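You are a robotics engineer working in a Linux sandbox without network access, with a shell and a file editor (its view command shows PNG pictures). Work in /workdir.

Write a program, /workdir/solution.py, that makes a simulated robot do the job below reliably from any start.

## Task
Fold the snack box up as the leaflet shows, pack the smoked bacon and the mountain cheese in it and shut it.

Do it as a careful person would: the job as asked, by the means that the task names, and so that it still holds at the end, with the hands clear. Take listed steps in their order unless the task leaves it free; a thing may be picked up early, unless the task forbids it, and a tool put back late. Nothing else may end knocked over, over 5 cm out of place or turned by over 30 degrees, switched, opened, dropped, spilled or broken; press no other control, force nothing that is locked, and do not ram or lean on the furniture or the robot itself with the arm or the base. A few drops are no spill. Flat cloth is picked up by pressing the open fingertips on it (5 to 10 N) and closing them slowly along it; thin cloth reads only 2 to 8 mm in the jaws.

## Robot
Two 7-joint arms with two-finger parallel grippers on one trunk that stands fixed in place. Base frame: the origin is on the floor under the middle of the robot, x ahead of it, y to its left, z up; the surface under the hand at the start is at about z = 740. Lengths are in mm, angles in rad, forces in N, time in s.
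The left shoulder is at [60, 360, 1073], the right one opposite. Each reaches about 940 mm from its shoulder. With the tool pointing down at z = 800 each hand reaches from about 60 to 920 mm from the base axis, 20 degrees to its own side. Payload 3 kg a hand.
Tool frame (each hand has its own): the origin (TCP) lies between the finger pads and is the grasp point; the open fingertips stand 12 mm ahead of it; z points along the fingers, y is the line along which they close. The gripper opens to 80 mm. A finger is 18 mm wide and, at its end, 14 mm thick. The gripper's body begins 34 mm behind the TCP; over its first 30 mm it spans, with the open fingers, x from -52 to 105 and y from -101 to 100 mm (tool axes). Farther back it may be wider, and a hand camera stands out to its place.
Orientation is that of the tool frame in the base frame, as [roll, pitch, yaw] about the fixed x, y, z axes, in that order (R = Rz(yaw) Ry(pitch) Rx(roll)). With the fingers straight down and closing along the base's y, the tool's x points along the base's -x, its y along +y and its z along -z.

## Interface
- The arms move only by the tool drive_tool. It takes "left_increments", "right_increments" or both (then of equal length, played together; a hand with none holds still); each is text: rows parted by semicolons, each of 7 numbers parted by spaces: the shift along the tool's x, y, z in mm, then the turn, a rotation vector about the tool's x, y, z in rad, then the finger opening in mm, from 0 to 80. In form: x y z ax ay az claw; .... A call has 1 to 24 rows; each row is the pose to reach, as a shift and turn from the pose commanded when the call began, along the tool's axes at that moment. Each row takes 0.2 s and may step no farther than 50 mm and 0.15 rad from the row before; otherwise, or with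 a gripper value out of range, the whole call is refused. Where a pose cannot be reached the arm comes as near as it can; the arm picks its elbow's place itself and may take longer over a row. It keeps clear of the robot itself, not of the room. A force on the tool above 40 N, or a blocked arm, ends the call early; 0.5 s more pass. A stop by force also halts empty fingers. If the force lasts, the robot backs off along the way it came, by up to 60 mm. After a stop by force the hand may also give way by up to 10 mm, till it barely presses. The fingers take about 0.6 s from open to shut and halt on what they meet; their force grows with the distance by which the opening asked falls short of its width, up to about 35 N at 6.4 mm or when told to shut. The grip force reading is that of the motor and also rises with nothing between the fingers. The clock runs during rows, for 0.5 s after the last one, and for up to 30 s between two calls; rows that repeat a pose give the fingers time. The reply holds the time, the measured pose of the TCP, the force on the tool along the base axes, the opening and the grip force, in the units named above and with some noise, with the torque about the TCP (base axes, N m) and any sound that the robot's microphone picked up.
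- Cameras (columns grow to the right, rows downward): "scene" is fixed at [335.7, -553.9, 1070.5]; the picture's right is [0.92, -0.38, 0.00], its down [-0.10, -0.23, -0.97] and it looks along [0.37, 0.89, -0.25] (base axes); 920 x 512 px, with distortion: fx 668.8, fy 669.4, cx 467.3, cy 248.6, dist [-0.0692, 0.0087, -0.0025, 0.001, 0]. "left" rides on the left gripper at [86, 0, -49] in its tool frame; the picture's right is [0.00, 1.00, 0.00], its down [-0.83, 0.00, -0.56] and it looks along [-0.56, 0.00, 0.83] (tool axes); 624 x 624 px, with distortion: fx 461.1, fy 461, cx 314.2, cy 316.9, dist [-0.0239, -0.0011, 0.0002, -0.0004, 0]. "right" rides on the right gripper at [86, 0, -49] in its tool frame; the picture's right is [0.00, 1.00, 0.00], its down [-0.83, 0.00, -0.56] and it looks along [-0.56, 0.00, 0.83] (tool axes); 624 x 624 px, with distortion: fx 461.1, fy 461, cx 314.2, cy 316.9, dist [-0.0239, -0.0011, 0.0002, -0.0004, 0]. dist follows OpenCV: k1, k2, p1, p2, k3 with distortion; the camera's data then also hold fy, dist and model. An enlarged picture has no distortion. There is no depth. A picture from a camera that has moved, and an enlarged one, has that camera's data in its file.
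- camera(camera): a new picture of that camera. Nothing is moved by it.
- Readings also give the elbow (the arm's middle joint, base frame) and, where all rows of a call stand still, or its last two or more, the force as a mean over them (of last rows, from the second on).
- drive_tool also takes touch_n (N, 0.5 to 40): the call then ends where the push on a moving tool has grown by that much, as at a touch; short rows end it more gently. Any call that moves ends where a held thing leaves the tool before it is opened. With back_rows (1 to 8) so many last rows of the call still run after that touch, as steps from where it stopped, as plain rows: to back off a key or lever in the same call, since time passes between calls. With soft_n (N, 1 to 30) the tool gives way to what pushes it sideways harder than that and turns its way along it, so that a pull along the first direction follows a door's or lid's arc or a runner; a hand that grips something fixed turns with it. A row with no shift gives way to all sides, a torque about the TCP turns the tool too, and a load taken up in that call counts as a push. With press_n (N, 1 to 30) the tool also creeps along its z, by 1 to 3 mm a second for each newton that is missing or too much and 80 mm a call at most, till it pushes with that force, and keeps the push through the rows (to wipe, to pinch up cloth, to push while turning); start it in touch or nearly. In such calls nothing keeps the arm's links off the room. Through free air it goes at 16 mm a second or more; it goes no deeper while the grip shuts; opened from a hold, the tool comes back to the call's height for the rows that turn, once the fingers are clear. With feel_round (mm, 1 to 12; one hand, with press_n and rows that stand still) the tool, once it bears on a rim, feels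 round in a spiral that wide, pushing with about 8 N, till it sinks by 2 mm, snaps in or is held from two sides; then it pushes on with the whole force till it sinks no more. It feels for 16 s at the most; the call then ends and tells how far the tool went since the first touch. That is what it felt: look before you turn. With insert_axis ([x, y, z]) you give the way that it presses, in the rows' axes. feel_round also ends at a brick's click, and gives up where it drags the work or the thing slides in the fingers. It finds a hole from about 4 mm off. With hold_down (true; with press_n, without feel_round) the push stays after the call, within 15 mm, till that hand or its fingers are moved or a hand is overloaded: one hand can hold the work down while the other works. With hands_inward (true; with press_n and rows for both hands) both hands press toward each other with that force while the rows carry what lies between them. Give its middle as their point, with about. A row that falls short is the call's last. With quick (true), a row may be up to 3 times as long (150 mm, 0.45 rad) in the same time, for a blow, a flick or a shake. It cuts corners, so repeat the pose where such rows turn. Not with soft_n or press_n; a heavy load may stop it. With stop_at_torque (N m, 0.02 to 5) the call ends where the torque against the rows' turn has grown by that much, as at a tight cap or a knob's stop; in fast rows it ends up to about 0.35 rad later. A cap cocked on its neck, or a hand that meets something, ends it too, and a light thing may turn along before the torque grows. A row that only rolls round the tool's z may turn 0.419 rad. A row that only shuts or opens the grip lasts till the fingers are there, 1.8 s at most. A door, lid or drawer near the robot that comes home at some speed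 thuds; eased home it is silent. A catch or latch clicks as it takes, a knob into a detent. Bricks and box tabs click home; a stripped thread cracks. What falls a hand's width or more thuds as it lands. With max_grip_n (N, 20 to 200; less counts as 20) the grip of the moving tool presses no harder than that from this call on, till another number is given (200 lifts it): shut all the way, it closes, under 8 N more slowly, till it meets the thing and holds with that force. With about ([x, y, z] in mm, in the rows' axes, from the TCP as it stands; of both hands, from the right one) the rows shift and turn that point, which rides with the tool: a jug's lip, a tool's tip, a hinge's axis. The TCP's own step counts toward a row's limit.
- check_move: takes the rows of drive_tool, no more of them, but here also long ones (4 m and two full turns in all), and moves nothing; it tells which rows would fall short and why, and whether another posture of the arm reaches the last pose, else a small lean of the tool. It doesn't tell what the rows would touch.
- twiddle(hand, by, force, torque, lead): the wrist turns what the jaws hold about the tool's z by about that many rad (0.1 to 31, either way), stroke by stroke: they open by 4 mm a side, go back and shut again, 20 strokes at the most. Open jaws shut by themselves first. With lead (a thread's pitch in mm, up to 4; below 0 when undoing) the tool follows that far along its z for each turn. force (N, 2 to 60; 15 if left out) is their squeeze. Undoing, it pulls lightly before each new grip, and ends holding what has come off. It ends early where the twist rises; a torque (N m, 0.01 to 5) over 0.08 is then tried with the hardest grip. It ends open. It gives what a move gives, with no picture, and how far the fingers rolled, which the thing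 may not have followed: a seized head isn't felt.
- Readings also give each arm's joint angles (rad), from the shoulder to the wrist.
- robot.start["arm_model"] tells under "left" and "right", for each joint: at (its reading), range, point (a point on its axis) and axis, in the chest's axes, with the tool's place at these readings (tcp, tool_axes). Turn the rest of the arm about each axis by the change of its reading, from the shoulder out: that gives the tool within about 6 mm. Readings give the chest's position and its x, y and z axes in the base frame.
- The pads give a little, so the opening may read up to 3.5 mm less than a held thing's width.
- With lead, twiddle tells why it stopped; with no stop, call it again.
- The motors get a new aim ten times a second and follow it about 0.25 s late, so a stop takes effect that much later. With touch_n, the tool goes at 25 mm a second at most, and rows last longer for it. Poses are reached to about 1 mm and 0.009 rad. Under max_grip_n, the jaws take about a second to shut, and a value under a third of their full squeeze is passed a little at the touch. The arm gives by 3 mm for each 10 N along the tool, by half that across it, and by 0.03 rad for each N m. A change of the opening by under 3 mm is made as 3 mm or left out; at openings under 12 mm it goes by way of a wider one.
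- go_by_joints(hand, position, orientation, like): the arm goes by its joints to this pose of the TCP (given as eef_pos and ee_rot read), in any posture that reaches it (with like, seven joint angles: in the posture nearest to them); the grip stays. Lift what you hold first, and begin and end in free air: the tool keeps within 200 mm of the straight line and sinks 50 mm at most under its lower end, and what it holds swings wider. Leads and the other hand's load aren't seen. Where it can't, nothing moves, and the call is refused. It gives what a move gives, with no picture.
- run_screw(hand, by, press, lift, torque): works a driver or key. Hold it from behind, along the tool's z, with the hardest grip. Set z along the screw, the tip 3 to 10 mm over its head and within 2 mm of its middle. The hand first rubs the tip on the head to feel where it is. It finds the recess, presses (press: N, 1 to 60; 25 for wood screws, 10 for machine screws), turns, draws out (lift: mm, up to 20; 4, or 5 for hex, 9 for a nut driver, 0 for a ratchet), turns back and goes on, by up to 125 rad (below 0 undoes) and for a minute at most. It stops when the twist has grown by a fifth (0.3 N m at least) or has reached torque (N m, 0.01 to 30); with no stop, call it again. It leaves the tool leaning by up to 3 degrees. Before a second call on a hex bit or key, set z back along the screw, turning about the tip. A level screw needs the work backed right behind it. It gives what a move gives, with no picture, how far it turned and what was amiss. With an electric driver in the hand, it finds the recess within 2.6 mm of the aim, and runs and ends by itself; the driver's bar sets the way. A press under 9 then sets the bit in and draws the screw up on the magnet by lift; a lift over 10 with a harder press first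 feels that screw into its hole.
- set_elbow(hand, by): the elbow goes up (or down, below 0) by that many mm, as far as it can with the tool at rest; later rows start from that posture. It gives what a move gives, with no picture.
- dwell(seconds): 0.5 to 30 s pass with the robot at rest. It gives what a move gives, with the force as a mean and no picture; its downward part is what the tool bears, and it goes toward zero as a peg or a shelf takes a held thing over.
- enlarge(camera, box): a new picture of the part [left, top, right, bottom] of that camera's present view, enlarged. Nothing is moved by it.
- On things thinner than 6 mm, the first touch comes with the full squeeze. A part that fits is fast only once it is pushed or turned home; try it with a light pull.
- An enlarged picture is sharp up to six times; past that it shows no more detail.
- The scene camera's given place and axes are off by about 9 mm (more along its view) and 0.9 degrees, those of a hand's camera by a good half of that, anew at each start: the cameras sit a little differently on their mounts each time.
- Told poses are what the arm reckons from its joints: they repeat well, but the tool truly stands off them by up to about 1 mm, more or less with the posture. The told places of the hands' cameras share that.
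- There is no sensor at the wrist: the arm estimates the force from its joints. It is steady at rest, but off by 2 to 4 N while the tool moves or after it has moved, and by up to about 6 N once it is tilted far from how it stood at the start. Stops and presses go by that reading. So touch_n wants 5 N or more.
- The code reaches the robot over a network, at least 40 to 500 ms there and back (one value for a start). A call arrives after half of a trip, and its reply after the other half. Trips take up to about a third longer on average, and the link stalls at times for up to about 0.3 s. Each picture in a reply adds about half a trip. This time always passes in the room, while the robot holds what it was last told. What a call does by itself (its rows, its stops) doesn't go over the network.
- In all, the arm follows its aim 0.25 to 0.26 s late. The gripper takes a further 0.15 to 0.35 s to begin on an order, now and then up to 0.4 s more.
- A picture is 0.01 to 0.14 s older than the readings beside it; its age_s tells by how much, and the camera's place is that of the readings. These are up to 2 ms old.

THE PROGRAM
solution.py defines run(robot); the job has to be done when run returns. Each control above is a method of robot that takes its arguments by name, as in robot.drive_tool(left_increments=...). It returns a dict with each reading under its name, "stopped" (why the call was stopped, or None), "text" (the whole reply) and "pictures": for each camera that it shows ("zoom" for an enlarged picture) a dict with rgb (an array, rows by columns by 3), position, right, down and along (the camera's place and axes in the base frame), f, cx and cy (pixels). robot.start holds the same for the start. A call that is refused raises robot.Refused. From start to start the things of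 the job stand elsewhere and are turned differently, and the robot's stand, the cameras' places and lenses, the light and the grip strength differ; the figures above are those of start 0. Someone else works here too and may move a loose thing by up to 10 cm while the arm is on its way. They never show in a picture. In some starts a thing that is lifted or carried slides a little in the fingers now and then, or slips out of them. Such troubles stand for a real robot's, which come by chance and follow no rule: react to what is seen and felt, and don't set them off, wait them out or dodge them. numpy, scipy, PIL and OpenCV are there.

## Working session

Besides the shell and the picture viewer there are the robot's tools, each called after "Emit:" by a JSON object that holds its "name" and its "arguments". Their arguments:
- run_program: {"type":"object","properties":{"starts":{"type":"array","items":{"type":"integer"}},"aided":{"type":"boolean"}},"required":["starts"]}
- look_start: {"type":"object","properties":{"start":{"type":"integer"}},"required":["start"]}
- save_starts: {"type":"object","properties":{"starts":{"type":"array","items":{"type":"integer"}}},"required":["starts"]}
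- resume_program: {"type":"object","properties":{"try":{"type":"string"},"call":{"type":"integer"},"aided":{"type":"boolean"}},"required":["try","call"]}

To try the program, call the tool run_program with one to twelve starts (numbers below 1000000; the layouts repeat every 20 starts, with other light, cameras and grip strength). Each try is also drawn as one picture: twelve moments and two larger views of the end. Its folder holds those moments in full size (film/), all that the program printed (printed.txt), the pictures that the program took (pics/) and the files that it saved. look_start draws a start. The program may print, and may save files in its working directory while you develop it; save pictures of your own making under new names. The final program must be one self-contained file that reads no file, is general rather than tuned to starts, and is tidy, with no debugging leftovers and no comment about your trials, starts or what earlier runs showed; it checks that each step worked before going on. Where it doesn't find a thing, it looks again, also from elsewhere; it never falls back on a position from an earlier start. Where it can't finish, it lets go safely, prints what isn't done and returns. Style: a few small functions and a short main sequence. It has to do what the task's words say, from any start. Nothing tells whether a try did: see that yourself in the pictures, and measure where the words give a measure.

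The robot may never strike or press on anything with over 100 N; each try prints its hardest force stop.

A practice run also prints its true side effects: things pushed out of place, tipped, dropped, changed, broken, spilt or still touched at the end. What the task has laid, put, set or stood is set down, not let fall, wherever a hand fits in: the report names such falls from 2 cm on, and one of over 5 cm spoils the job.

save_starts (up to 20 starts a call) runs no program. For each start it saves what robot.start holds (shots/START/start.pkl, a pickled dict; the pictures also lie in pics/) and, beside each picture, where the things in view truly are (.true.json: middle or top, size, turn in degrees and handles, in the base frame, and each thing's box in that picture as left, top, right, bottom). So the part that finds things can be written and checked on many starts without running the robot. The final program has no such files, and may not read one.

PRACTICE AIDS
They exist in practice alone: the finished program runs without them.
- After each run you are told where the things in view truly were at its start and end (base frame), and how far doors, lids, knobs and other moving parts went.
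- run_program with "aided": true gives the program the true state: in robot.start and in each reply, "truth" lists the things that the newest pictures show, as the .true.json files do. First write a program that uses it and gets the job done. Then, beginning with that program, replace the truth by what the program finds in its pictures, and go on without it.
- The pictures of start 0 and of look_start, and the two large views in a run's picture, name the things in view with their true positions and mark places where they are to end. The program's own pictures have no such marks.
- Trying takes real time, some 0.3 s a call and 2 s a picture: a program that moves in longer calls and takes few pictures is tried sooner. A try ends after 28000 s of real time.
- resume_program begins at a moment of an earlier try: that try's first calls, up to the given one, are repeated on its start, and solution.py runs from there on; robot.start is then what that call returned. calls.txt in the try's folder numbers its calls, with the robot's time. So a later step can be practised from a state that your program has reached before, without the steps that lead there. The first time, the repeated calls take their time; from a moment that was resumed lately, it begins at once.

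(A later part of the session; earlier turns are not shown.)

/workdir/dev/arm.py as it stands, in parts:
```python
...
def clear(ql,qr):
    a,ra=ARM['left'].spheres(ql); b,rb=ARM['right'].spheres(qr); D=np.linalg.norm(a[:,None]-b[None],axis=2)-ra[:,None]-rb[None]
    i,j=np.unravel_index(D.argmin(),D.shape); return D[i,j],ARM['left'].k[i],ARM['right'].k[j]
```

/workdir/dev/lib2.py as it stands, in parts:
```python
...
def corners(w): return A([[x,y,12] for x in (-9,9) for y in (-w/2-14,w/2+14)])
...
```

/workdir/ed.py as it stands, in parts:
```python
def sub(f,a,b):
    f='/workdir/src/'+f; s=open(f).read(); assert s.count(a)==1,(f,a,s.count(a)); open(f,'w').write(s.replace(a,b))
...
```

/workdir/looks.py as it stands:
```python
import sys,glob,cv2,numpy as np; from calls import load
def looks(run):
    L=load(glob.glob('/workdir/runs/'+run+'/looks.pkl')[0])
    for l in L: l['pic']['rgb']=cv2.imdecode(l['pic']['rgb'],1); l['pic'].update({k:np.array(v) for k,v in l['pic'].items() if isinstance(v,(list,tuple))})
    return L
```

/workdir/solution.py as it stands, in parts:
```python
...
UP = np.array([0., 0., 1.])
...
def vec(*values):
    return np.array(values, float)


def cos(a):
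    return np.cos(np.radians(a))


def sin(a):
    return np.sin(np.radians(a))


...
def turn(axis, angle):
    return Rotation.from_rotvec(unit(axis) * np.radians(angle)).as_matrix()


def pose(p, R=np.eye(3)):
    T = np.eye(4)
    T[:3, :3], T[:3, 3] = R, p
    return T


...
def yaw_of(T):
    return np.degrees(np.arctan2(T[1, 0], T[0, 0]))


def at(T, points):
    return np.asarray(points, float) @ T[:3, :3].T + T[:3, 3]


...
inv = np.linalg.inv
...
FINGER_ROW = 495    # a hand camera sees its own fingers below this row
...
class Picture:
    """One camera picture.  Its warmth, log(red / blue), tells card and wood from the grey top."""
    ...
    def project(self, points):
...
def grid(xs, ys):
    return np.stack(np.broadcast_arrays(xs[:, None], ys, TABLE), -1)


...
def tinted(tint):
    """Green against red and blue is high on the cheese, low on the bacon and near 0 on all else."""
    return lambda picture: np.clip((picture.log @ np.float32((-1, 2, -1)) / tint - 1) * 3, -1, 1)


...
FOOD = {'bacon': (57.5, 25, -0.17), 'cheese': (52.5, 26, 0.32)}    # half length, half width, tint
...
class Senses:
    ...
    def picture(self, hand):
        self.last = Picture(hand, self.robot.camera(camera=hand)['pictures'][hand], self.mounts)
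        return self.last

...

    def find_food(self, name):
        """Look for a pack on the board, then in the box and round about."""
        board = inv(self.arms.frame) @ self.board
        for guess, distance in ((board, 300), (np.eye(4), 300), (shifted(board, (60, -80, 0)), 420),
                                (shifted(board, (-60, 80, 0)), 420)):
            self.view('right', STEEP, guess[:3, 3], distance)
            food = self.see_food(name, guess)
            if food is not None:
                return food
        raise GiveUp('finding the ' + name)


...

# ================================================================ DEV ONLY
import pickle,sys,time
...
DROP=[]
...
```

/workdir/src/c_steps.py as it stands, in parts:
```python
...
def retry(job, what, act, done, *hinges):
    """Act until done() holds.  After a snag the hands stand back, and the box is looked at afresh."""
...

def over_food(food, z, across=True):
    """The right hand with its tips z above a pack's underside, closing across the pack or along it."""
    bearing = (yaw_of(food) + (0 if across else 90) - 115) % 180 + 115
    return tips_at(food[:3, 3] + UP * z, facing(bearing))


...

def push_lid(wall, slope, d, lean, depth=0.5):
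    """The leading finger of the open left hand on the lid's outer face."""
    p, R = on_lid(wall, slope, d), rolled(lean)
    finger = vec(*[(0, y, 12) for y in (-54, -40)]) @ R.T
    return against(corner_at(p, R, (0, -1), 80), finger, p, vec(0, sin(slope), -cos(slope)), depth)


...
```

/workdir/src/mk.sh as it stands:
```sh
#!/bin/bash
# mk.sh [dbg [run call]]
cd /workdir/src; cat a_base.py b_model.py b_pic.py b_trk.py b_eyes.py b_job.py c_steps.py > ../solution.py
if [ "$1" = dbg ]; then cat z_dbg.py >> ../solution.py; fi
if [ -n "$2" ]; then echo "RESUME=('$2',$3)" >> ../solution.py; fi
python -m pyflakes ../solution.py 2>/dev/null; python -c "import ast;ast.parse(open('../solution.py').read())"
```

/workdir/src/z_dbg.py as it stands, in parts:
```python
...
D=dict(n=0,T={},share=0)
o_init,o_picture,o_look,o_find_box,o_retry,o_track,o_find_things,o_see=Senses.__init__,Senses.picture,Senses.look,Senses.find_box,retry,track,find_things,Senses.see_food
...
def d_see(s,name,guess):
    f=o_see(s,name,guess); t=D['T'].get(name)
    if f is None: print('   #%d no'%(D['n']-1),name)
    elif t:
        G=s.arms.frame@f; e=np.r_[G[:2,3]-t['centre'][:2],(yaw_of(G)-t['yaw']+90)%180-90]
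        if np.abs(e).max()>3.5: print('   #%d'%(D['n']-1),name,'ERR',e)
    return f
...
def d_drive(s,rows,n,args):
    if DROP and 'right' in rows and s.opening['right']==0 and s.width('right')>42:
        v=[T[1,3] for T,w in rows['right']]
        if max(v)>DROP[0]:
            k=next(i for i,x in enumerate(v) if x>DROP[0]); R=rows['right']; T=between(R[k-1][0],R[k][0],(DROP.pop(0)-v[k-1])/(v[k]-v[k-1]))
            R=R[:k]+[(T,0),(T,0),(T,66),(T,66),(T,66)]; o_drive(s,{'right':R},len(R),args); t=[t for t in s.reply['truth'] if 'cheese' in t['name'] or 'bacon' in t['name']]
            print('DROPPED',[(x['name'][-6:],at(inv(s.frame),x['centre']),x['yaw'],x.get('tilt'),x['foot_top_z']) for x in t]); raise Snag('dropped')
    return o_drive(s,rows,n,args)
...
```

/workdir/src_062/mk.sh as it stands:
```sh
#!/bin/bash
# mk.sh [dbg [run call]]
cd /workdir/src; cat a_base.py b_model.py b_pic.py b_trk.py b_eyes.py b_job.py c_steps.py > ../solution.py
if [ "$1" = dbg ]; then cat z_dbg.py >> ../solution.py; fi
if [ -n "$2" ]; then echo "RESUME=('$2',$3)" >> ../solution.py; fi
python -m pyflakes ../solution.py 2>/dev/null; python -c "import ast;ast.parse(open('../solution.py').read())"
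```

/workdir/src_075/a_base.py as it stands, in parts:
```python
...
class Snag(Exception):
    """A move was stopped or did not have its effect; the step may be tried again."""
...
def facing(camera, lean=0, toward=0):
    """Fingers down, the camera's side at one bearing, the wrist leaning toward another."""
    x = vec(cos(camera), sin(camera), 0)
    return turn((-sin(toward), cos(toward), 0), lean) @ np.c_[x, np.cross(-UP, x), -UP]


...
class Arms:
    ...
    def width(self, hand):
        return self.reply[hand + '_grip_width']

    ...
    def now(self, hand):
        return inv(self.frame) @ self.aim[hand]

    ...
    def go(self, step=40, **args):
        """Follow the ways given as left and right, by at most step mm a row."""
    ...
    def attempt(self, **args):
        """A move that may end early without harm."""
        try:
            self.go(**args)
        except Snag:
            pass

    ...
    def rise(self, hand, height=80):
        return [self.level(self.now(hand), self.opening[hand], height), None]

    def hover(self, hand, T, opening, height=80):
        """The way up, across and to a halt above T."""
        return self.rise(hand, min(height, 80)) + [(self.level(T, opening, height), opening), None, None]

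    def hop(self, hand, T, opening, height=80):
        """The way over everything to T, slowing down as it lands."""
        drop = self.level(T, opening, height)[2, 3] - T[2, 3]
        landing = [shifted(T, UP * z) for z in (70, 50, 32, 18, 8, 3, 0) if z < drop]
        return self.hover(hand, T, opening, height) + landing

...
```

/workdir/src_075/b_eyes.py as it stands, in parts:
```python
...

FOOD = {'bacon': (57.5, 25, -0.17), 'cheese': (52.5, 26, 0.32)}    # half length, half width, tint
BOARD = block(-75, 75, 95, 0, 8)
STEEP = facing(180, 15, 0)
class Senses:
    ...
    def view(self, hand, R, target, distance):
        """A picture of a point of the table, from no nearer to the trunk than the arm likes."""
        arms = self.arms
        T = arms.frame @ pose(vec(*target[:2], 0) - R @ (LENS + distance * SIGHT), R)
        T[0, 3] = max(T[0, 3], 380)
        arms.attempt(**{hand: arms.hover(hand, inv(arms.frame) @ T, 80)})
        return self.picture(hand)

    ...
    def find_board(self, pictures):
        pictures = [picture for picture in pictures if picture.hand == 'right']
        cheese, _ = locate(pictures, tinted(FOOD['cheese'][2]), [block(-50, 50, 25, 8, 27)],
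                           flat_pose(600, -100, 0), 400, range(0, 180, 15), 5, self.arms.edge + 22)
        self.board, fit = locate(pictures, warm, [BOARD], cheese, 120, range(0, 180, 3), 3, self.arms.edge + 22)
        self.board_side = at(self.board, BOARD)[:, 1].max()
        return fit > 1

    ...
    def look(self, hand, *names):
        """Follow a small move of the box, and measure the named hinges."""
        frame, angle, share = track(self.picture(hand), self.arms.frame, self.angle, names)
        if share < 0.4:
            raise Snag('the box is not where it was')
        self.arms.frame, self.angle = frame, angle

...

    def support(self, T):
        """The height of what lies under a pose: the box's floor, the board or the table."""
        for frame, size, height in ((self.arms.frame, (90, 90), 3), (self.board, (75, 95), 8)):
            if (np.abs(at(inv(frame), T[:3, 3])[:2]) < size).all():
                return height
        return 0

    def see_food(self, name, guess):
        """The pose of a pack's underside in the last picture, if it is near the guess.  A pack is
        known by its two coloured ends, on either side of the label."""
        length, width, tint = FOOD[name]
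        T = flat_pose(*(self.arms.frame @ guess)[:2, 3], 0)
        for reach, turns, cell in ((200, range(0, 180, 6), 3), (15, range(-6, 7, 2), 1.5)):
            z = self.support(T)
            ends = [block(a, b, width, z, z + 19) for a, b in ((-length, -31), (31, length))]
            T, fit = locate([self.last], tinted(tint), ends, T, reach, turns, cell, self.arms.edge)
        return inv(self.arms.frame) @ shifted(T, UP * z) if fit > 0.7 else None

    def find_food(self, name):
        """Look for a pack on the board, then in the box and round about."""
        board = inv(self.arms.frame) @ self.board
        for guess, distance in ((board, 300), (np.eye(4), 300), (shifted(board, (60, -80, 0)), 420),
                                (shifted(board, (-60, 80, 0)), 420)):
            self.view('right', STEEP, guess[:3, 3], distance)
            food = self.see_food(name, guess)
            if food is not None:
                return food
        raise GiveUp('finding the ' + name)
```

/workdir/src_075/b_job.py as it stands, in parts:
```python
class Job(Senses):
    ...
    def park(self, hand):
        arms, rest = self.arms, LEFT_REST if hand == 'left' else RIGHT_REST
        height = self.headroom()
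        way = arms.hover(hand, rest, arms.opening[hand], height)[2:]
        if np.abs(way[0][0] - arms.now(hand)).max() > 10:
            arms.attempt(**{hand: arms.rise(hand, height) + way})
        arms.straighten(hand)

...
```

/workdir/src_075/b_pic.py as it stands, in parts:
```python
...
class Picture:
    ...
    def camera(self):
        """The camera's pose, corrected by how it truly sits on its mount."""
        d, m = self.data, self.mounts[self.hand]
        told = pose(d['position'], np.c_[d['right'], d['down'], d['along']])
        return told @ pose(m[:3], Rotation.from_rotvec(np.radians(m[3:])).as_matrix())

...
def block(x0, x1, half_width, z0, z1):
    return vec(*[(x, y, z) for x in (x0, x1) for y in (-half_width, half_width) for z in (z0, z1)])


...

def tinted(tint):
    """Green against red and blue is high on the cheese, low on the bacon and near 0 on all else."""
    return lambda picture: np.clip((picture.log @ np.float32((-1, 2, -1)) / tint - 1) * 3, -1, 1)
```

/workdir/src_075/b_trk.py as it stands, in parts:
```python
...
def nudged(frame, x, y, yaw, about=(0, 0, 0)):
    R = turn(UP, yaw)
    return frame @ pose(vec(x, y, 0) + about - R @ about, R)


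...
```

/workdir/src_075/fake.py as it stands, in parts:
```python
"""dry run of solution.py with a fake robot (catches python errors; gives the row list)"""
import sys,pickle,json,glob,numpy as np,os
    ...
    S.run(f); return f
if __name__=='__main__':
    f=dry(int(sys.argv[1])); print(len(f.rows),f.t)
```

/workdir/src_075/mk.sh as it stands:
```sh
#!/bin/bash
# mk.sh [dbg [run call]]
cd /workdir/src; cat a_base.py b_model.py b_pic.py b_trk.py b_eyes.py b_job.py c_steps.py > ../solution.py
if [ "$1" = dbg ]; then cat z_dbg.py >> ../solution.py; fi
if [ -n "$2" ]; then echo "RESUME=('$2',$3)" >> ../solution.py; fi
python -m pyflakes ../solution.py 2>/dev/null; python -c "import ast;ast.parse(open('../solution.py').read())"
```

Emit:
{"name": "resume_program", "arguments": {"try": "077_start204", "call": 332, "aided": true}}

```text
start 204: the program ran to its end; ended at 980 s after 97 calls; force stops 0; side effects: smoked bacon was let fall 3 cm into its place; picture: runs/080_start204/film.png
truly, at the start (base frame, mm): snack box middle [559.0, 274.0, 741.0], turned 10.0 degrees; smoked bacon middle [622.0, -63.0, 757.0], turned -80.0 degrees; snack box inside top [559.0, 275.0, 743.0], turned 10.0 degrees; mountain cheese middle [532.0, -79.0, 757.0], turned -80.0 degrees; snack box back wall middle [539.0, 393.0, 741.0], turned to -0.0 degrees (shut 90.0, open 0.0); snack box left back ear middle [425.0, 373.0, 741.0], turned to 0.0 degrees (shut 90.0, open 0.0); snack box left side middle [445.0, 254.0, 741.0], turned to 0.0 degrees (shut 90.0, open 0.0); picnic board middle [577.0, -71.0, 744.0], turned -80.0 degrees; snack box right back ear middle [653.0, 411.0, 741.0], turned to 0.0 degrees (shut 90.0, open 0.0); snack box lid middle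 [520.0, 506.0, 741.0], turned to 0.0 degrees (shut 90.0, open 0.0); snack box right side middle [673.0, 293.0, 741.0], turned to 0.0 degrees (shut 90.0, open 0.0); snack box left lid wing middle [415.0, 492.0, 741.0], turned to 0.0 degrees (shut 90.0, open 0.0); snack box front wall middle [579.0, 154.0, 741.0], turned to -0.0 degrees (shut 90.0, open 0.0); snack box right lid wing middle [623.0, 527.0, 741.0], turned to 0.0 degrees (shut 90.0, open 0.0); snack box left front ear middle [465.0, 134.0, 741.0], turned to -0.0 degrees (shut 90.0, open 0.0); snack box inner wall middle [588.0, 101.0, 741.0], turned to 0.0 degrees (shut 90.0, open 0.0)
truly, at the end (base frame, mm): snack box middle [532.0, 143.0, 741.0], turned -2.0 degrees; smoked bacon middle [588.0, -12.0, 779.0], turned -98.0 degrees; snack box inside top [532.0, 145.0, 743.0], turned -2.0 degrees; mountain cheese middle [531.0, -79.0, 757.0], turned -79.0 degrees; snack box lid flap middle [540.0, 450.0, 859.0], turned to 63.3 degrees (shut 90.0, open 0.0); picnic board middle [577.0, -71.0, 744.0], turned -80.0 degrees; snack box wall top middle [529.0, 49.0, 790.0], turned to 89.4 degrees (shut 90.0, open 0.0); snack box front wall middle [529.0, 46.0, 766.0], turned to 89.4 degrees (shut 90.0, open 0.0); snack box inner wall middle [529.0, 53.0, 766.0], turned to 89.8 degrees (shut 90.0, open 0.0); snack box lid middle [538.0, 366.0, 801.0], turned to -1.1 degrees (shut 90.0, open 0.0); snack box left front ear middle [467.0, 51.0, 766.0], turned to 89.6 degrees (shut 90.0, open 0.0); snack box right lid wing middle [624.0, 359.0, 819.0], turned to 92.2 degrees (shut 90.0, open 0.0); snack box left lid wing middle [450.0, 363.0, 819.0], turned to 87.8 degrees (shut 90.0, open 0.0); snack box right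 side middle [624.0, 141.0, 766.0], turned to 89.2 degrees (shut 90.0, open 0.0); snack box left side middle [440.0, 145.0, 766.0], turned to 89.3 degrees (shut 90.0, open 0.0); snack box back wall middle [535.0, 261.0, 752.0], turned to 25.9 degrees (shut 90.0, open 0.0)
truly, parts that move: snack box back wall turns from 90 (shut) to 0 (open) degrees: -0 at the start, -0.1 to 26 on the way, 25.9 at the end; snack box left back ear turns from 90 (shut) to 0 (open) degrees: 0 at the start, -25.9 to 145 on the way, 84.5 at the end; snack box left side turns from 90 (shut) to 0 (open) degrees: 0 at the start, 0 to 146.5 on the way, 89.3 at the end; snack box right back ear turns from 90 (shut) to 0 (open) degrees: 0 at the start, -20 to 144.3 on the way, 84.2 at the end; snack box lid turns from 90 (shut) to 0 (open) degrees: 0 at the start, -1.1 to 12.2 on the way, -1.1 at the end; snack box right side turns from 90 (shut) to 0 (open) degrees: 0 at the start, 0 to 143.3 on the way, 89.2 at the end; snack box left lid wing turns from 90 (shut) to 0 (open) degrees: 0 at the start, 0 to 149.8 on the way, 87.8 at the end; snack box front wall turns from 90 (shut) to 0 (open) degrees: -0 at the start, -0 to 92.7 on the way, 89.4 at the end
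RESUME=('077_start204',332); DROP=[-128,-60,-128,-100]; STOP='packing the cheese'
   #0 bacon ERR [2. 0. 4.]
DROPPED [(' bacon', array([  60.9, -153. ,   39. ]), -98.0, 22, [748.0, 809.0]), ('cheese', array([   5.7, -221.5,   17. ]), -79.0, 0, [748.0, 767.0])]
packing the bacon: dropped
   #4 no bacon
   #5 bacon ERR [13.5 12.  -8. ]
   #6 bacon ERR [16.5 43.5  2. ]
   #7 no bacon
packing the bacon: it is not where it was
   #10 no bacon
   #11 bacon ERR [13.5 12.  -8. ]
   #12 bacon ERR [16.5 42.   2. ]
   #13 no bacon
packing the bacon: it is not where it was
   #16 no bacon
   #17 bacon ERR [13.5 12.  -8. ]
   #18 bacon ERR [16.5 42.   2. ]
   #19 no bacon
packing the bacon: it is not where it was
   #22 no bacon
   #23 bacon ERR [13.5 12.  -8. ]
   #24 bacon ERR [16.5 43.5  2. ]
   #25 no bacon
packing the bacon: it is not where it was
   #28 no bacon
   #29 bacon ERR [13.5 12.  -8. ]
   #30 bacon ERR [16.5 43.5  2. ]
   #31 no bacon
packing the bacon: it is not where it was
   #34 no bacon
Not done: packing the bacon, and all that follows it.
steps: pb c332
```

```bash
cd /workdir && python - <<'E'
from looks import looks
import cv2,numpy as np
L=looks('080_start204')
cv2.imwrite('view/m.png',cv2.resize(np.hstack([L[n]['pic']['rgb'][...,::-1] for n in (2,3,5,6)]),None,fx=.7,fy=.7,interpolation=cv2.INTER_AREA))
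print(L[5]['truth']['bacon'])
E
grep -h "packing the.*left the tool" runs/0[67]*/printed.txt | cut -c1-50 | sort | uniq -c; grep -l "packing the.*left the tool" runs/0[567]*/printed.txt
```

```text
{'name': 'smoked bacon', 'centre': [588.0, -12.0, 779.0], 'size': [115.0, 50.0, 19.0], 'yaw': -98.0, 'tilt': 22, 'foot_top_z': [748.0, 809.0]}
      2 packing the cheese: stopped in row 11 (right hand)
      1 packing the cheese: stopped in row 4 (right hand):
      3 packing the cheese: stopped in row 5 (right hand):
runs/058_start3/printed.txt
runs/059_start3/printed.txt
runs/061_start9/printed.txt
runs/068_start16/printed.txt
runs/075_start28/printed.txt
runs/076_start1018/printed.txt
runs/076_start816/printed.txt
runs/077_start1018/printed.txt
```

View /workdir/view/m.png

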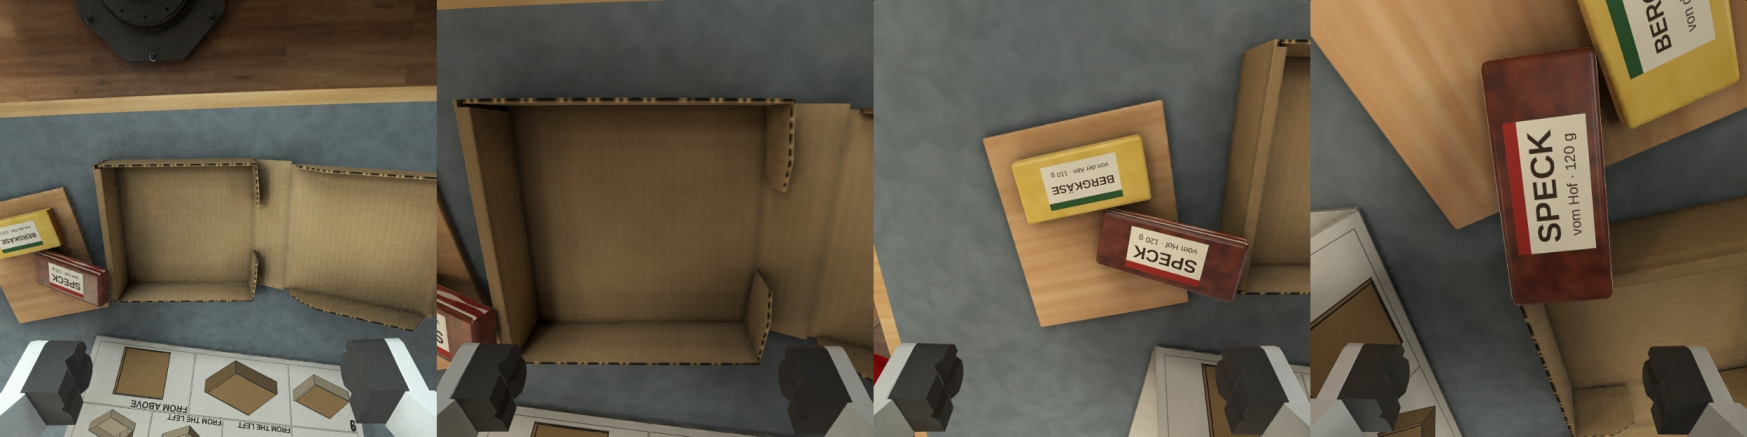

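```bash
cd /workdir
cat looks.py; cat > f3.py <<'E'
import sys,glob,cv2,numpy as np,time; from looks import looks
exec(open('solution.py').read().split('# ======')[0])
FAN=vec(*[(cos(a),sin(a)) for a in range(0,360,10)]).T
def patch(picture,tint,guess,edge):
    area=grid(np.maximum(guess[0,3]+np.arange(-200,201,50),edge),guess[1,3]+np.arange(-200,201,50)).reshape(-1,3)
    mask=cv2.fillConvexPoly(np.zeros((FINGER_ROW,624),np.uint8),cv2.convexHull(np.int32(picture.project(area))),1)
    mask=cv2.morphologyEx(mask*(tinted(tint)(picture)[:FINGER_ROW]>0),cv2.MORPH_OPEN,np.ones((5,5)))
    return mask
if __name__=='__main__':
    ims=[]
    for d in sys.argv[1:]:
        r,ns=d.split(':'); L=looks(r); F=[l for l in L if l['tag']=='food']
        for n in ns.split(','):
            l=F[int(n)]; P=Picture('right',l['pic'],l['mounts']); im=np.ascontiguousarray(l['pic']['rgb'][:FINGER_ROW,:,::-1])
            for name,c in (('bacon',(255,255,0)),('cheese',(255,0,0))):
                m=patch(P,FOOD[name][2],l['board'],l['edge']); cv2.drawContours(im,cv2.findContours(m,cv2.RETR_LIST,cv2.CHAIN_APPROX_NONE)[0],-1,c,2)
            ims.append(cv2.resize(im,None,fx=.5,fy=.5,interpolation=cv2.INTER_AREA))
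    cv2.imwrite('view/m.png',np.vstack([np.hstack(ims[i:i+6]) for i in range(0,len(ims),6)]))
E
python f3.py 080_start204:0,1,4,5 077_start1018:0,1,4,6,7 075_start28:0,1,4 075_start35:0,1,4 075_start20:0,1,4
```

```text
import sys,glob,cv2,numpy as np; from calls import load
def looks(run):
    L=load(glob.glob('/workdir/runs/'+run+'/looks.pkl')[0])
    for l in L: l['pic']['rgb']=cv2.imdecode(l['pic']['rgb'],1); l['pic'].update({k:np.array(v) for k,v in l['pic'].items() if isinstance(v,(list,tuple))})
    return L
```

View /workdir/view/m.png

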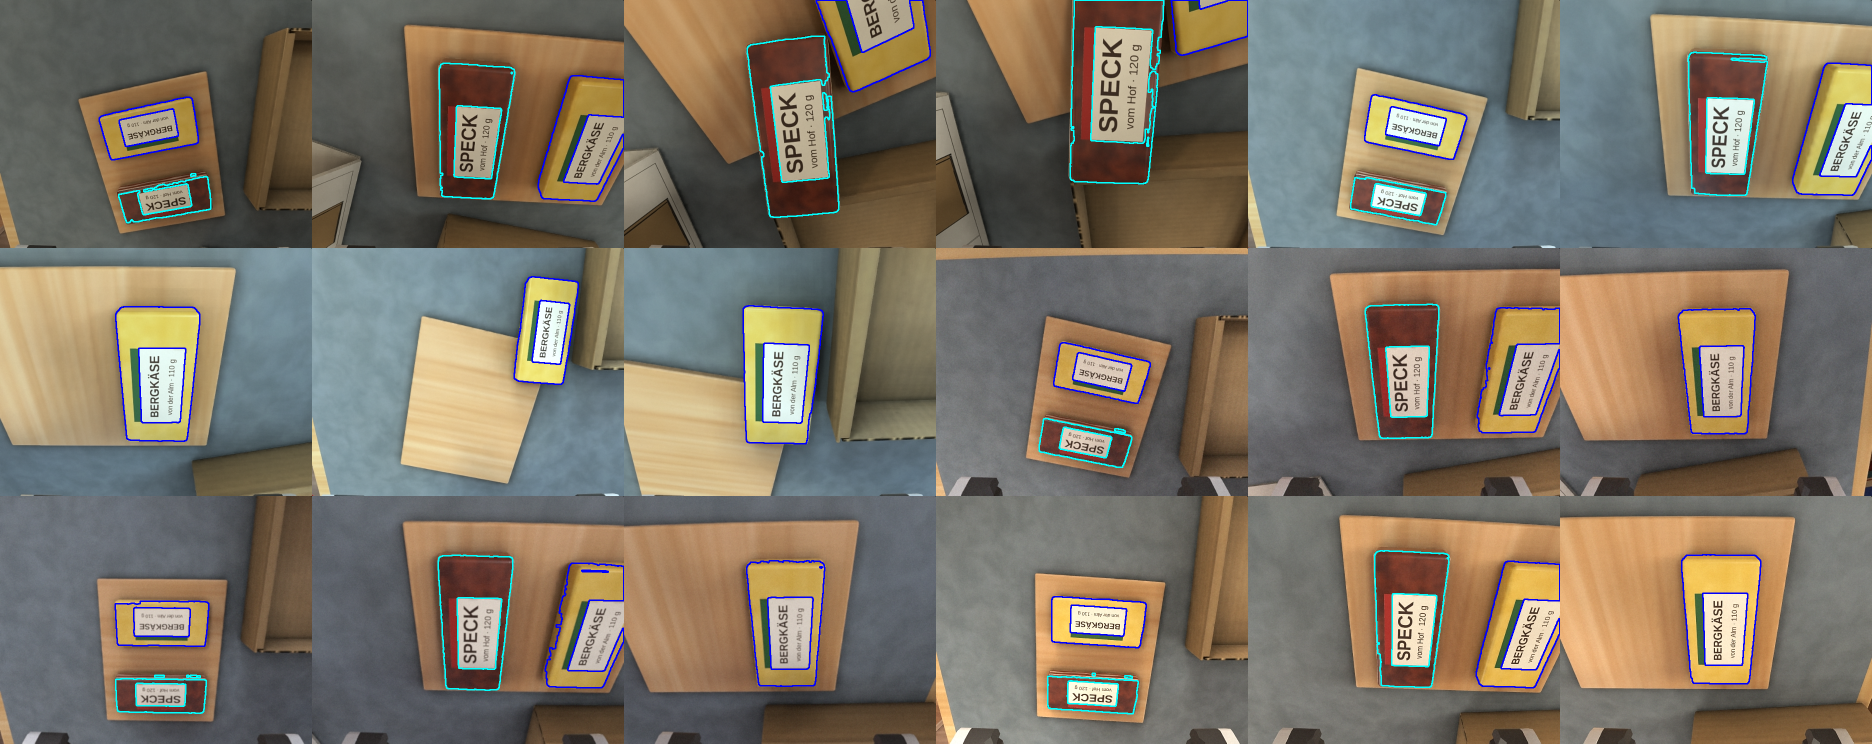

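```bash
cd /workdir && python - <<'E'
s=open('src/b_pic.py').read()
i=s.index('def tinted(tint):')
s=s[:i]+'''def tinted(tint):
    """Green against red and blue is high on the cheese, low on the bacon and near 0 on all else."""
    return lambda picture: np.clip((picture.log @ np.float32((-1, 2, -1)) / tint - 1) * 3, -1, 1)


def patch(picture, tint, area):
    """The pixels of the largest patch of a tint that shows against an area of the table."""
    mask = np.zeros(picture.warmth.shape, np.uint8)
    cv2.fillConvexPoly(mask, cv2.convexHull(np.int32(picture.project(area.reshape(-1, 3)))), 1)
    mask = cv2.morphologyEx((mask * (tinted(tint)(picture) > 0))[:FINGER_ROW], cv2.MORPH_OPEN, np.ones((4, 4)))
    labels = cv2.connectedComponents(cv2.dilate(mask, np.ones((21, 21))))[1] * mask
    return np.argwhere(mask & (labels == np.bincount(labels.ravel(), mask.ravel()).argmax()))[:, ::-1]


def fit_block(views, corners, guess):
    """The pose of a block, lying or leaning, from its patches in (picture, pixels) views, and the
    misfit in pixels.  Its narrow faces need not show the tint."""
    fan = vec(*[(cos(a), sin(a)) for a in range(0, 360, 10)]).T

    def misfits(x, start):
        T, misses = start @ pose(x[:3], Rotation.from_rotvec(x[3:] / 50).as_matrix()), []
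        for picture, pixels in views:
            seen = (pixels @ fan).max(0)
            reach = np.clip(picture.project(at(T, corners)), 0, (624, FINGER_ROW)) @ fan
            face = reach[corners[:, 2] * at(inv(T), picture.camera()[:3, 3])[2] >= 0]
            misses += [np.minimum(seen - face.max(0), 0), np.maximum(seen - reach.max(0), 0.2 * (seen - reach.max(0)))]
        return np.concatenate(misses + [25 * T[2, :2]])

    starts = [guess @ pose((0, 0, 0), turn(UP, yaw) @ turn((1, 0, 0), roll)) for yaw in (0, 60, 120) for roll in (-60, 0, 60)]
    fit, start = min(((least_squares(misfits, np.zeros(6), args=[T], max_nfev=25), T) for T in starts),
                     key=lambda found: found[0].cost)
    return start @ pose(fit.x[:3], Rotation.from_rotvec(fit.x[3:] / 50).as_matrix()), np.sqrt(2 * np.mean(fit.fun ** 2))
'''
open('src/b_pic.py','w').write(s)
E
src/mk.sh dbg; cat > f3.py <<'E'
import sys,glob,cv2,numpy as np,time; from looks import looks
from multiprocessing import Pool
exec(open('solution.py').read().split('# ======')[0])
np.set_printoptions(precision=1,suppress=True,linewidth=200)
def one(d):
    out=[]
    try: L=looks(d[5:])
    except Exception: return out
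    for i,(a,b) in enumerate(zip(L,L[1:])):
        if a['tag']==b['tag']=='food' and 'find_food' in a['where'] and 'find_food' not in b['where']:
            name=min((n for n in FOOD if n in b['truth']),key=lambda n:np.linalg.norm(b['tool']['right'][:2,3]-b['truth'][n]['centre'][:2])); t=b['truth'][name]
            V=[]
            for l in (a,b):
                P=Picture('right',l['pic'],l['mounts']); g=l['board']
                V.append((P,patch(P,FOOD[name][2],grid(np.maximum(g[0,3]+np.arange(-200,201,50),l['edge']),g[1,3]+np.arange(-200,201,50)))))
            ln,w,_=FOOD[name]; t0=time.process_time()
            for k,VV in enumerate((V,V[:1])):
                T,m=fit_block(VV,block(-ln+1,ln-1,w-1,-9,9),g)
                out.append((k,d[5:]+' #%d '%(i+1)+name,np.r_[T[:3,3]-t['centre'],(yaw_of(T)-t['yaw']+90)%180-90,np.degrees(np.arccos(abs(T[2,2])))-t.get('tilt',0),m,t.get('tilt',0),time.process_time()-t0]))
    return out
if __name__=='__main__':
    R=sum(Pool(8).map(one,sorted(sum((glob.glob('runs/'+g) for g in sys.argv[1:]),[]))),[])
    for k in (0,1):
        E=np.array([r[2] for r in R if r[0]==k]); print(len(E),'mean',E.mean(0),'max',np.abs(E).max(0))
        for r in R:
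            if r[0]==k and (np.abs(r[2][:5]).max()>(4,12)[k] or r[2][6]>2): print('  ',*r[1:])
E
OMP_NUM_THREADS=1 python f3.py '068_*' '075_*' '077_*' '080_*' 2>&1 | head -60
```

```text
47 mean [-0.   1.  -2.7 -0.1  2.4  1.3  3.1  5.6] max [ 2.4  2.9  5.7  1.   6.   2.3 22.   7.5]
   068_start16 #41 bacon [-0.1  2.6 -3.7 -0.4  4.8  2.1  0.   6.6]
   068_start17 #41 bacon [-0.1  0.1 -5.1  0.5  1.8  1.2  0.   7. ]
   075_start11 #42 bacon [-1.   2.9 -2.9 -1.   5.4  2.2  0.   6.5]
   075_start21 #52 bacon [ 1.4 -0.8 -4.3 -0.1  3.   1.6  0.   6.6]
   075_start23 #44 bacon [ 2.4  2.  -5.2  0.5  0.5  0.9  0.   5.9]
   075_start25 #42 bacon [-0.6  0.7 -3.2 -0.   4.8  1.8  0.   5.3]
   075_start29 #42 bacon [-0.4  2.1 -4.7 -0.9  6.   2.3  0.   6.4]
   075_start39 #48 bacon [ 0.5  1.  -4.  -0.2  3.   1.3  0.   5.5]
   077_start1018 #45 bacon [ 0.6  0.7 -3.3 -0.4  5.4  2.   0.   5.1]
   077_start1018 #52 cheese [ 0.3 -0.8 -1.5  0.6 -0.4  0.7  7.   3.9]
   077_start1018 #56 cheese [ 0.1 -0.9 -1.2  0.6 -0.8  0.8  7.   3.8]
   077_start1018 #60 cheese [ 0.2 -0.8 -1.6  0.6 -0.6  0.8  7.   3.7]
   077_start1018 #64 cheese [ 0.2 -0.7 -1.4  0.6 -0.7  0.8  7.   4. ]
   077_start1018 #68 cheese [ 0.4 -0.8 -1.3  0.6 -0.7  0.7  7.   3.8]
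   077_start204 #46 bacon [-0.5  1.8 -2.7 -0.2  5.7  2.3  0.   4.3]
   080_start204 #1 bacon [-0.5  1.6 -2.9 -0.2  5.8  2.3  0.   5.2]
   080_start204 #6 bacon [ 0.5  2.7 -5.6 -0.3  1.2  2.  22.   5. ]
   080_start204 #12 bacon [ 0.2  2.8 -5.6 -0.3  1.2  2.  22.   4.3]
   080_start204 #18 bacon [ 0.2  2.8 -5.6 -0.2  1.1  2.1 22.   4.1]
   080_start204 #24 bacon [ 0.2  2.7 -5.6 -0.2  1.2  2.  22.   4.7]
   080_start204 #30 bacon [ 0.3  2.6 -5.7 -0.1  1.7  2.2 22.   4.9]
47 mean [ 1.9  0.9 -5.4 -0.   2.2  0.8  3.1  6.9] max [ 5.4  3.4 11.6  2.   6.5  1.8 22.   9. ]
   077_start1018 #52 cheese [ 0.3 -0.6 -1.8  1.4 -0.9  0.7  7.   5.2]
   077_start1018 #56 cheese [ 0.3 -0.6 -1.2  1.5 -1.1  0.7  7.   5.2]
   077_start1018 #60 cheese [ 0.5 -0.7 -1.7  1.2 -1.2  0.8  7.   5. ]
   077_start1018 #64 cheese [ 0.5 -0.3 -1.8  1.3 -1.4  0.7  7.   5.3]
   077_start1018 #68 cheese [ 0.5 -0.2 -2.2  1.5 -1.6  0.7  7.   5.1]
   080_start204 #6 bacon [ 2.9  3.1 -7.9 -0.8 -0.2  1.8 22.   6. ]
   080_start204 #12 bacon [ 2.8  3.3 -8.2 -0.6 -0.3  1.7 22.   5.3]
   080_start204 #18 bacon [ 2.8  3.4 -8.4 -0.9 -1.   1.7 22.   5.1]
   080_start204 #24 bacon [ 2.5  3.  -7.9 -0.6 -0.7  1.7 22.   5.8]
   080_start204 #30 bacon [ 2.9  3.1 -8.4 -0.6  0.1  1.8 22.   5.9]
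```

```bash
cd /workdir && sed -i 's/enumerate((V,V\[:1\]))/enumerate((V[1:],V[:1]))/; s/block(-ln+1,ln-1,w-1,-9,9)/block(-ln+2,ln-2,w-1.5,-8.5,8.5)/; s/or r\[2\]\[6\]>2/or r[2][6]>2 and ("#6 " in r[1] or "#52" in r[1])/' f3.py && OMP_NUM_THREADS=1 python f3.py '068_*' '075_*' '077_*' '080_*' 2>&1 | head -40
```

```text
47 mean [-0.6  0.1  0.9  0.1  1.6  0.7  3.1  3.4] max [ 1.8  2.7  3.9  0.8  3.7  2.  22.   4.3]
   077_start1018 #52 cheese [-1.5 -0.7  3.1  0.5 -2.2  0.5  7.   3.2]
   080_start204 #6 bacon [-0.   1.5 -2.8 -0.3  0.8  1.9 22.   3.5]
47 mean [0.2 0.6 0.  0.  2.1 0.8 3.1 5. ] max [ 2.7  3.3  6.   2.   6.5  1.8 22.   6.2]
   077_start1018 #52 cheese [ 0.1 -2.2  3.6  1.4 -0.8  0.7  7.   5.1]
   080_start204 #6 bacon [ 0.8  1.9 -3.1 -0.9 -0.2  1.7 22.   4.6]
```

```bash
cd /workdir && python - <<'E'
from ed import *
sub('b_eyes.py',"FOOD = {'bacon': (57.5, 25, -0.17), 'cheese': (52.5, 26, 0.32)}    # half length, half width, tint",
"FOOD = {'bacon': block(-55.5, 55.5, 23.5, -8.5, 8.5), 'cheese': block(-50.5, 50.5, 24.5, -8.5, 8.5)}\nTINT = {'bacon': -0.17, 'cheese': 0.32}")
sub('b_eyes.py',"tinted(FOOD['cheese'][2]), [block(-50, 50, 25, 8, 27)],","tinted(TINT['cheese']), [FOOD['cheese'] + 17.5 * UP],")
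block('b_eyes.py','    def support(self, T):','    def find_food(self','''    def see_food(self, name, guess):
        """The pose of a pack's middle in the last picture, z upward, if it is near the guess."""
        T, span = self.arms.frame @ guess, vec(-200, 200)
        pixels = patch(self.last, TINT[name], grid(np.maximum(T[0, 3] + span, self.arms.edge), T[1, 3] + span))
        if len(pixels) < 1000:
            return None
        T, miss = fit_block(self.last, pixels, FOOD[name], pose(T[:3, 3]))
        T = inv(self.arms.frame) @ T @ pose((0, 0, 0), turn((1, 0, 0), 180 * (T[2, 2] < 0)))
        return T if miss < 5 and -10 < T[2, 3] < 80 else None

''')
block('b_pic.py','def fit_block(','@@@' ,'') if 0 else None
s=open('src/b_pic.py').read(); s=s[:s.index('def fit_block(')]+'''def fit_block(picture, pixels, corners, guess):
    """The pose of a block, lying or leaning, whose outline fits a patch, and the misfit in pixels.
    Its narrow faces need not be part of the patch."""
    fan = vec(*[(cos(a), sin(a)) for a in range(0, 360, 10)]).T
    seen, eye = (pixels @ fan).max(0), picture.camera()[:3, 3]

    def moved(x):
        return guess @ pose(x[:3], Rotation.from_euler('xyz', x[3:], degrees=True).as_matrix())

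    def misfits(x):
        T = moved(x)
        reach = np.clip(picture.project(at(T, corners)), 0, (624, FINGER_ROW)) @ fan
        face = reach[corners[:, 2] * at(inv(T), eye)[2] >= 0]
        beyond = seen - reach.max(0)
        return np.r_[np.minimum(seen - face.max(0), 0), np.maximum(beyond, 0.2 * beyond), 25 * T[2, :2]]

    fit = min((least_squares(misfits, (0, 0, 20, roll, 0, yaw), max_nfev=25)
               for roll, yaw in product((-60, 0, 60), (0, 60, 120))), key=lambda fit: fit.cost)
    return moved(fit.x), np.sqrt(2 * np.mean(fit.fun ** 2))
'''; open('src/b_pic.py','w').write(s)
block('c_steps.py','def over_food(','def push_lid(','''def over_food(food, z, twirl=0):
    """The right hand square to a pack, closing across it, with the fingertips z above its middle."""
    x, y, upright = food[:3, 2]
    lean = np.degrees(np.arccos(upright)) * (cos(35) < upright < cos(10))
    R = facing((yaw_of(food) + twirl - 115) % 180 + 115, lean, np.degrees(np.arctan2(y, x)))
    return pose(food[:3, 3] - R[:, 2] * (z + 12), R)


def sight(job, name, food):
    """Look at a pack once more from right above it, since it may have been moved."""
    for _ in range(3):
        job.arms.go(right=job.arms.hover('right', over_food(food, 115), 72, 120))
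        job.picture('right')
        was, food = food, job.see_food(name, food)
        if food is None:
            break
        if np.linalg.norm(food[:2, 3] - was[:2, 3]) < 15:
            return food
    raise Snag('it is not where it was')


def reach_down(arms, food, z, opening, twirl=0):
    """Lower the fingertips to z above a pack's middle, or until they touch; returns how far short they are."""
    T = over_food(food, z, twirl)
    arms.go(right=arms.hop('right', over_food(food, 46, twirl), opening, 100))
    arms.attempt(right=[T], step=3, touch_n=7)
    return arms.now('right')[2, 3] - T[2, 3]


def nudge(arms, food, goal):
    """Slide a pack a little way toward a place, with two fingertips on its top."""
    reach_down(arms, food, 0, 50, 90)
    way, yaw = goal[:2, 3] - food[:2, 3], (yaw_of(goal) - yaw_of(food) + 90) % 180 - 90
    share = min(1, 45 / (np.linalg.norm(way) + 1))
    arms.go(right=[nudged(np.eye(4), *way * share, yaw * share, food[:3, 3]) @ arms.now('right'), None], step=4)
    arms.go(right=arms.rise('right', 100), step=15)


def carry(arms, seat):
    arms.go(right=[(None, 0), None, None], max_grip_n=20)
    if not 42 < arms.width('right') < 60:
        raise Snag('it is not between the fingers')
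    arms.go(right=arms.hop('right', over_food(seat, 9), 0, 68), step=25)
    if arms.width('right') < 42:
        raise Snag('it slipped out')
    arms.attempt(right=[over_food(seat, -5.5)], step=3, touch_n=8)
    arms.go(right=[(None, arms.width('right') + 10), None, None] + arms.rise('right', 90), step=15)


def pack(job, name, v):
    """Set a pack of food down across the box at v.  One that has slipped to where the fingers
    find no room is first slid clear."""
    arms, seat, places = job.arms, pose((0, v, 12.5)), []

    def act():
        job.park('left')
        places.append(job.find_food(name))
        food = sight(job, name, places[-1])
        if reach_down(arms, food, -5, 72) < 7:
            carry(arms, seat)
        else:
            nudge(arms, food, seat if np.abs(food[:2, 3]).max() < 90 else places[0])

    def packed():
        job.park('left')
        job.view('right', STEEP, (0, v - 30), 260)
        job.look('right')
        food = job.see_food(name, seat)
        return food is not None and np.abs(food - seat)[:3, 3].max() < 14 and np.abs(np.diag(food)).min() > cos(15)

    retry(job, 'packing the ' + name, act, packed)


''')
sub('z_dbg.py',"""e=np.r_[G[:2,3]-t['centre'][:2],(yaw_of(G)-t['yaw']+90)%180-90]
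        if np.abs(e).max()>3.5: print('   #%d'%(D['n']-1),name,'ERR',e)""","""e=np.r_[G[:3,3]-t['centre'],(yaw_of(G)-t['yaw']+90)%180-90,np.degrees(np.arccos(G[2,2]))-t.get('tilt',0)]
        if np.abs(e).max()>6 or t.get('tilt',0)>3: print('   #%d'%(D['n']-1),name,'ERR',e,'at',f[:3,3],'tilt',t.get('tilt'))""")
E
cat >> src/z_dbg.py <<'E'
def many():
    global o_retry
    import inspect; o_retry.__code__=o_retry.__code__.replace(co_consts=tuple({7:13,6:12}.get(c,c) if type(c) is int else c for c in o_retry.__code__.co_consts))
o_nudge=nudge
def nudge(arms,food,goal): print('nudge',food[:3,3]); o_nudge(arms,food,goal)
E
./q.sh "RESUME=('077_start204',332); many(); DROP=[-128,-60,300,-128,-70]; STOP='packing the cheese'"
python - <<'E'
from ed import *
sub('z_dbg.py',"        if max(v)>DROP[0]:","        if DROP[0]>200 and 'touch_n' in args: DROP.pop(0)\n        elif max(v)>DROP[0]>v[0]:")
E
./q.sh "RESUME=('077_start204',332); many(); DROP=[-128,-60,300,-128,-70]; STOP='packing the cheese'"
```

```text
(no output)
```

Emit:
{"name": "resume_program", "arguments": {"try": "077_start204", "call": 332, "aided": true}}

```text
start 204: the program ran to its end; ended at 1128 s after 149 calls; force stops 0; side effects: snack cheese was dropped, not set down; mountain cheese was let fall 5 cm into its place; picture: runs/081_start204/film.png
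truly, at the start (base frame, mm): snack box middle [559.0, 274.0, 741.0], turned 10.0 degrees; smoked bacon middle [622.0, -63.0, 757.0], turned -80.0 degrees; snack box inside top [559.0, 275.0, 743.0], turned 10.0 degrees; mountain cheese middle [532.0, -79.0, 757.0], turned -80.0 degrees; snack box back wall middle [539.0, 393.0, 741.0], turned to -0.0 degrees (shut 90.0, open 0.0); snack box left back ear middle [425.0, 373.0, 741.0], turned to 0.0 degrees (shut 90.0, open 0.0); snack box left side middle [445.0, 254.0, 741.0], turned to 0.0 degrees (shut 90.0, open 0.0); picnic board middle [577.0, -71.0, 744.0], turned -80.0 degrees; snack box right back ear middle [653.0, 411.0, 741.0], turned to 0.0 degrees (shut 90.0, open 0.0); snack box lid middle [520.0, 506.0, 741.0], turned to 0.0 degrees (shut 90.0, open 0.0); snack box right side middle [673.0, 293.0, 741.0], turned to 0.0 degrees (shut 90.0, open 0.0); snack box left lid wing middle [415.0, 492.0, 741.0], turned to 0.0 degrees (shut 90.0, open 0.0); snack box front wall middle [579.0, 154.0, 741.0], turned to -0.0 degrees (shut 90.0, open 0.0); snack box right lid wing middle [623.0, 527.0, 741.0], turned to 0.0 degrees (shut 90.0, open 0.0); snack box left front ear middle [465.0, 134.0, 741.0], turned to -0.0 degrees (shut 90.0, open 0.0); snack box inner wall middle [588.0, 101.0, 741.0], turned to 0.0 degrees (shut 90.0, open 0.0)
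truly, at the end (base frame, mm): snack box middle [532.0, 143.0, 741.0], turned -2.0 degrees; smoked bacon middle [532.0, 189.0, 752.0], turned 178.0 degrees; snack box inside top [532.0, 145.0, 743.0], turned -2.0 degrees; mountain cheese middle [526.0, 101.0, 752.0], turned -176.0 degrees; snack box wall top middle [529.0, 49.0, 790.0], turned to 89.6 degrees (shut 90.0, open 0.0); snack box lid flap middle [540.0, 450.0, 858.0], turned to 63.3 degrees (shut 90.0, open 0.0); snack box inner wall middle [529.0, 53.0, 766.0], turned to 89.6 degrees (shut 90.0, open 0.0); snack box front wall middle [529.0, 46.0, 766.0], turned to 89.4 degrees (shut 90.0, open 0.0); snack box left front ear middle [467.0, 51.0, 766.0], turned to 89.6 degrees (shut 90.0, open 0.0); snack box left side middle [440.0, 145.0, 766.0], turned to 89.3 degrees (shut 90.0, open 0.0); snack box right side middle [624.0, 141.0, 766.0], turned to 89.2 degrees (shut 90.0, open 0.0); snack box left back ear middle [469.0, 241.0, 766.0], turned to 84.5 degrees (shut 90.0, open 0.0); snack box right back ear middle [599.0, 237.0, 766.0], turned to 84.3 degrees (shut 90.0, open 0.0); picnic board middle [577.0, -71.0, 744.0], turned -80.0 degrees; snack box lid middle [538.0, 366.0, 801.0], turned to -1.1 degrees (shut 90.0, open 0.0); snack box back wall middle [535.0, 261.0, 752.0], turned to 25.8 degrees (shut 90.0, open 0.0)
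truly, parts that move: snack box back wall turns from 90 (shut) to 0 (open) degrees: -0 at the start, -0 to 25.9 on the way, 25.8 at the end; snack box left back ear turns from 90 (shut) to 0 (open) degrees: 0 at the start, 0 to 84.5 on the way, 84.5 at the end; snack box left side turns from 90 (shut) to 0 (open) degrees: 0 at the start, 0 to 89.3 on the way, 89.3 at the end; snack box right back ear turns from 90 (shut) to 0 (open) degrees: 0 at the start, 0 to 84.3 on the way, 84.3 at the end; snack box lid turns from 90 (shut) to 0 (open) degrees: 0 at the start, -1.1 to 0 on the way, -1.1 at the end; snack box right side turns from 90 (shut) to 0 (open) degrees: 0 at the start, 0 to 89.2 on the way, 89.2 at the end; snack box left lid wing turns from 90 (shut) to 0 (open) degrees: 0 at the start, 0 to 87.8 on the way, 87.8 at the end; snack box front wall turns from 90 (shut) to 0 (open) degrees: -0 at the start, -0 to 89.4 on the way, 89.4 at the end
tool changed by as much as was asked; the commanded pose now lies on the row's line, as far along as the tool got
   #28 cheese ERR [-2.2 -0.   6.2 -1.   1.4] at [ -9.1 -51.2  18.2] tilt 0
   #29 cheese ERR [-1.6 -1.3 12.4 -9.9 15.9] at [ -8.5 -52.5  24.4] tilt 0
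  c435 reach_down/d_drive stopped in row 6 (right hand): the force on the tool changed by as much as was asked; the commanded pose now lies on the row's line, as far along as the tool got
nudge [ -8.2 -50.4  16. ]
  c437 reach_down/d_drive stopped in row 16 (right hand): the force on the tool changed by as much as was asked; the commanded pose now lies on the row's line, as far along as the tool got
   #32 cheese ERR [-2.   0.   6.7 -0.3  1.8] at [ -8.1 -49.9  18.7] tilt 0
   #33 cheese ERR [-2.  -2.4 12.7 -9.3 15.9] at [ -8.1 -52.3  24.7] tilt 0
  c448 reach_down/d_drive stopped in row 6 (right hand): the force on the tool changed by as much as was asked; the commanded pose now lies on the row's line, as far along as the tool got
nudge [ -7.6 -48.7  16.5]
  c450 reach_down/d_drive stopped in row 16 (right hand): the force on the tool changed by as much as was asked; the commanded pose now lies on the row's line, as far along as the tool got
   #36 cheese ERR [-2.5  0.2  6.9 -0.3  2.2] at [ -7.5 -48.7  18.9] tilt 0
   #37 cheese ERR [-2.1 -3.1 12.5 -9.6 16.7] at [ -7.  -52.1  24.5] tilt 0
  c461 reach_down/d_drive stopped in row 6 (right hand): the force on the tool changed by as much as was asked; the commanded pose now lies on the row's line, as far along as the tool got
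nudge [ -6.5 -47.9  15.6]
  c463 reach_down/d_drive stopped in row 16 (right hand): the force on the tool changed by as much as was asked; the commanded pose now lies on the row's line, as far along as the tool got
   #40 cheese ERR [-2.6  0.2  7.4 -0.1  3.4] at [ -7.7 -45.9  19.4] tilt 0
   #41 cheese ERR [ 0.3  0.6  6.5 -1.5 10. ] at [ -4.8 -45.5  18.5] tilt 0
   #42 cheese ERR [-1.8  0.4  6.5  0.1  3.9] at [ -6.9 -45.7  18.5] tilt 0
  c474 reach_down/d_drive stopped in row 7 (right hand): the force on the tool changed by as much as was asked; the commanded pose now lies on the row's line, as far along as the tool got
nudge [ -6.9 -45.7  18.5]
  c476 reach_down/d_drive stopped in row 16 (right hand): the force on the tool changed by as much as was asked; the commanded pose now lies on the row's line, as far along as the tool got
   #44 cheese ERR [-3.1 -0.6  8.6  0.   3.8] at [ -7.2 -42.5  20.6] tilt 0
steps: pb c332, pc c382
```

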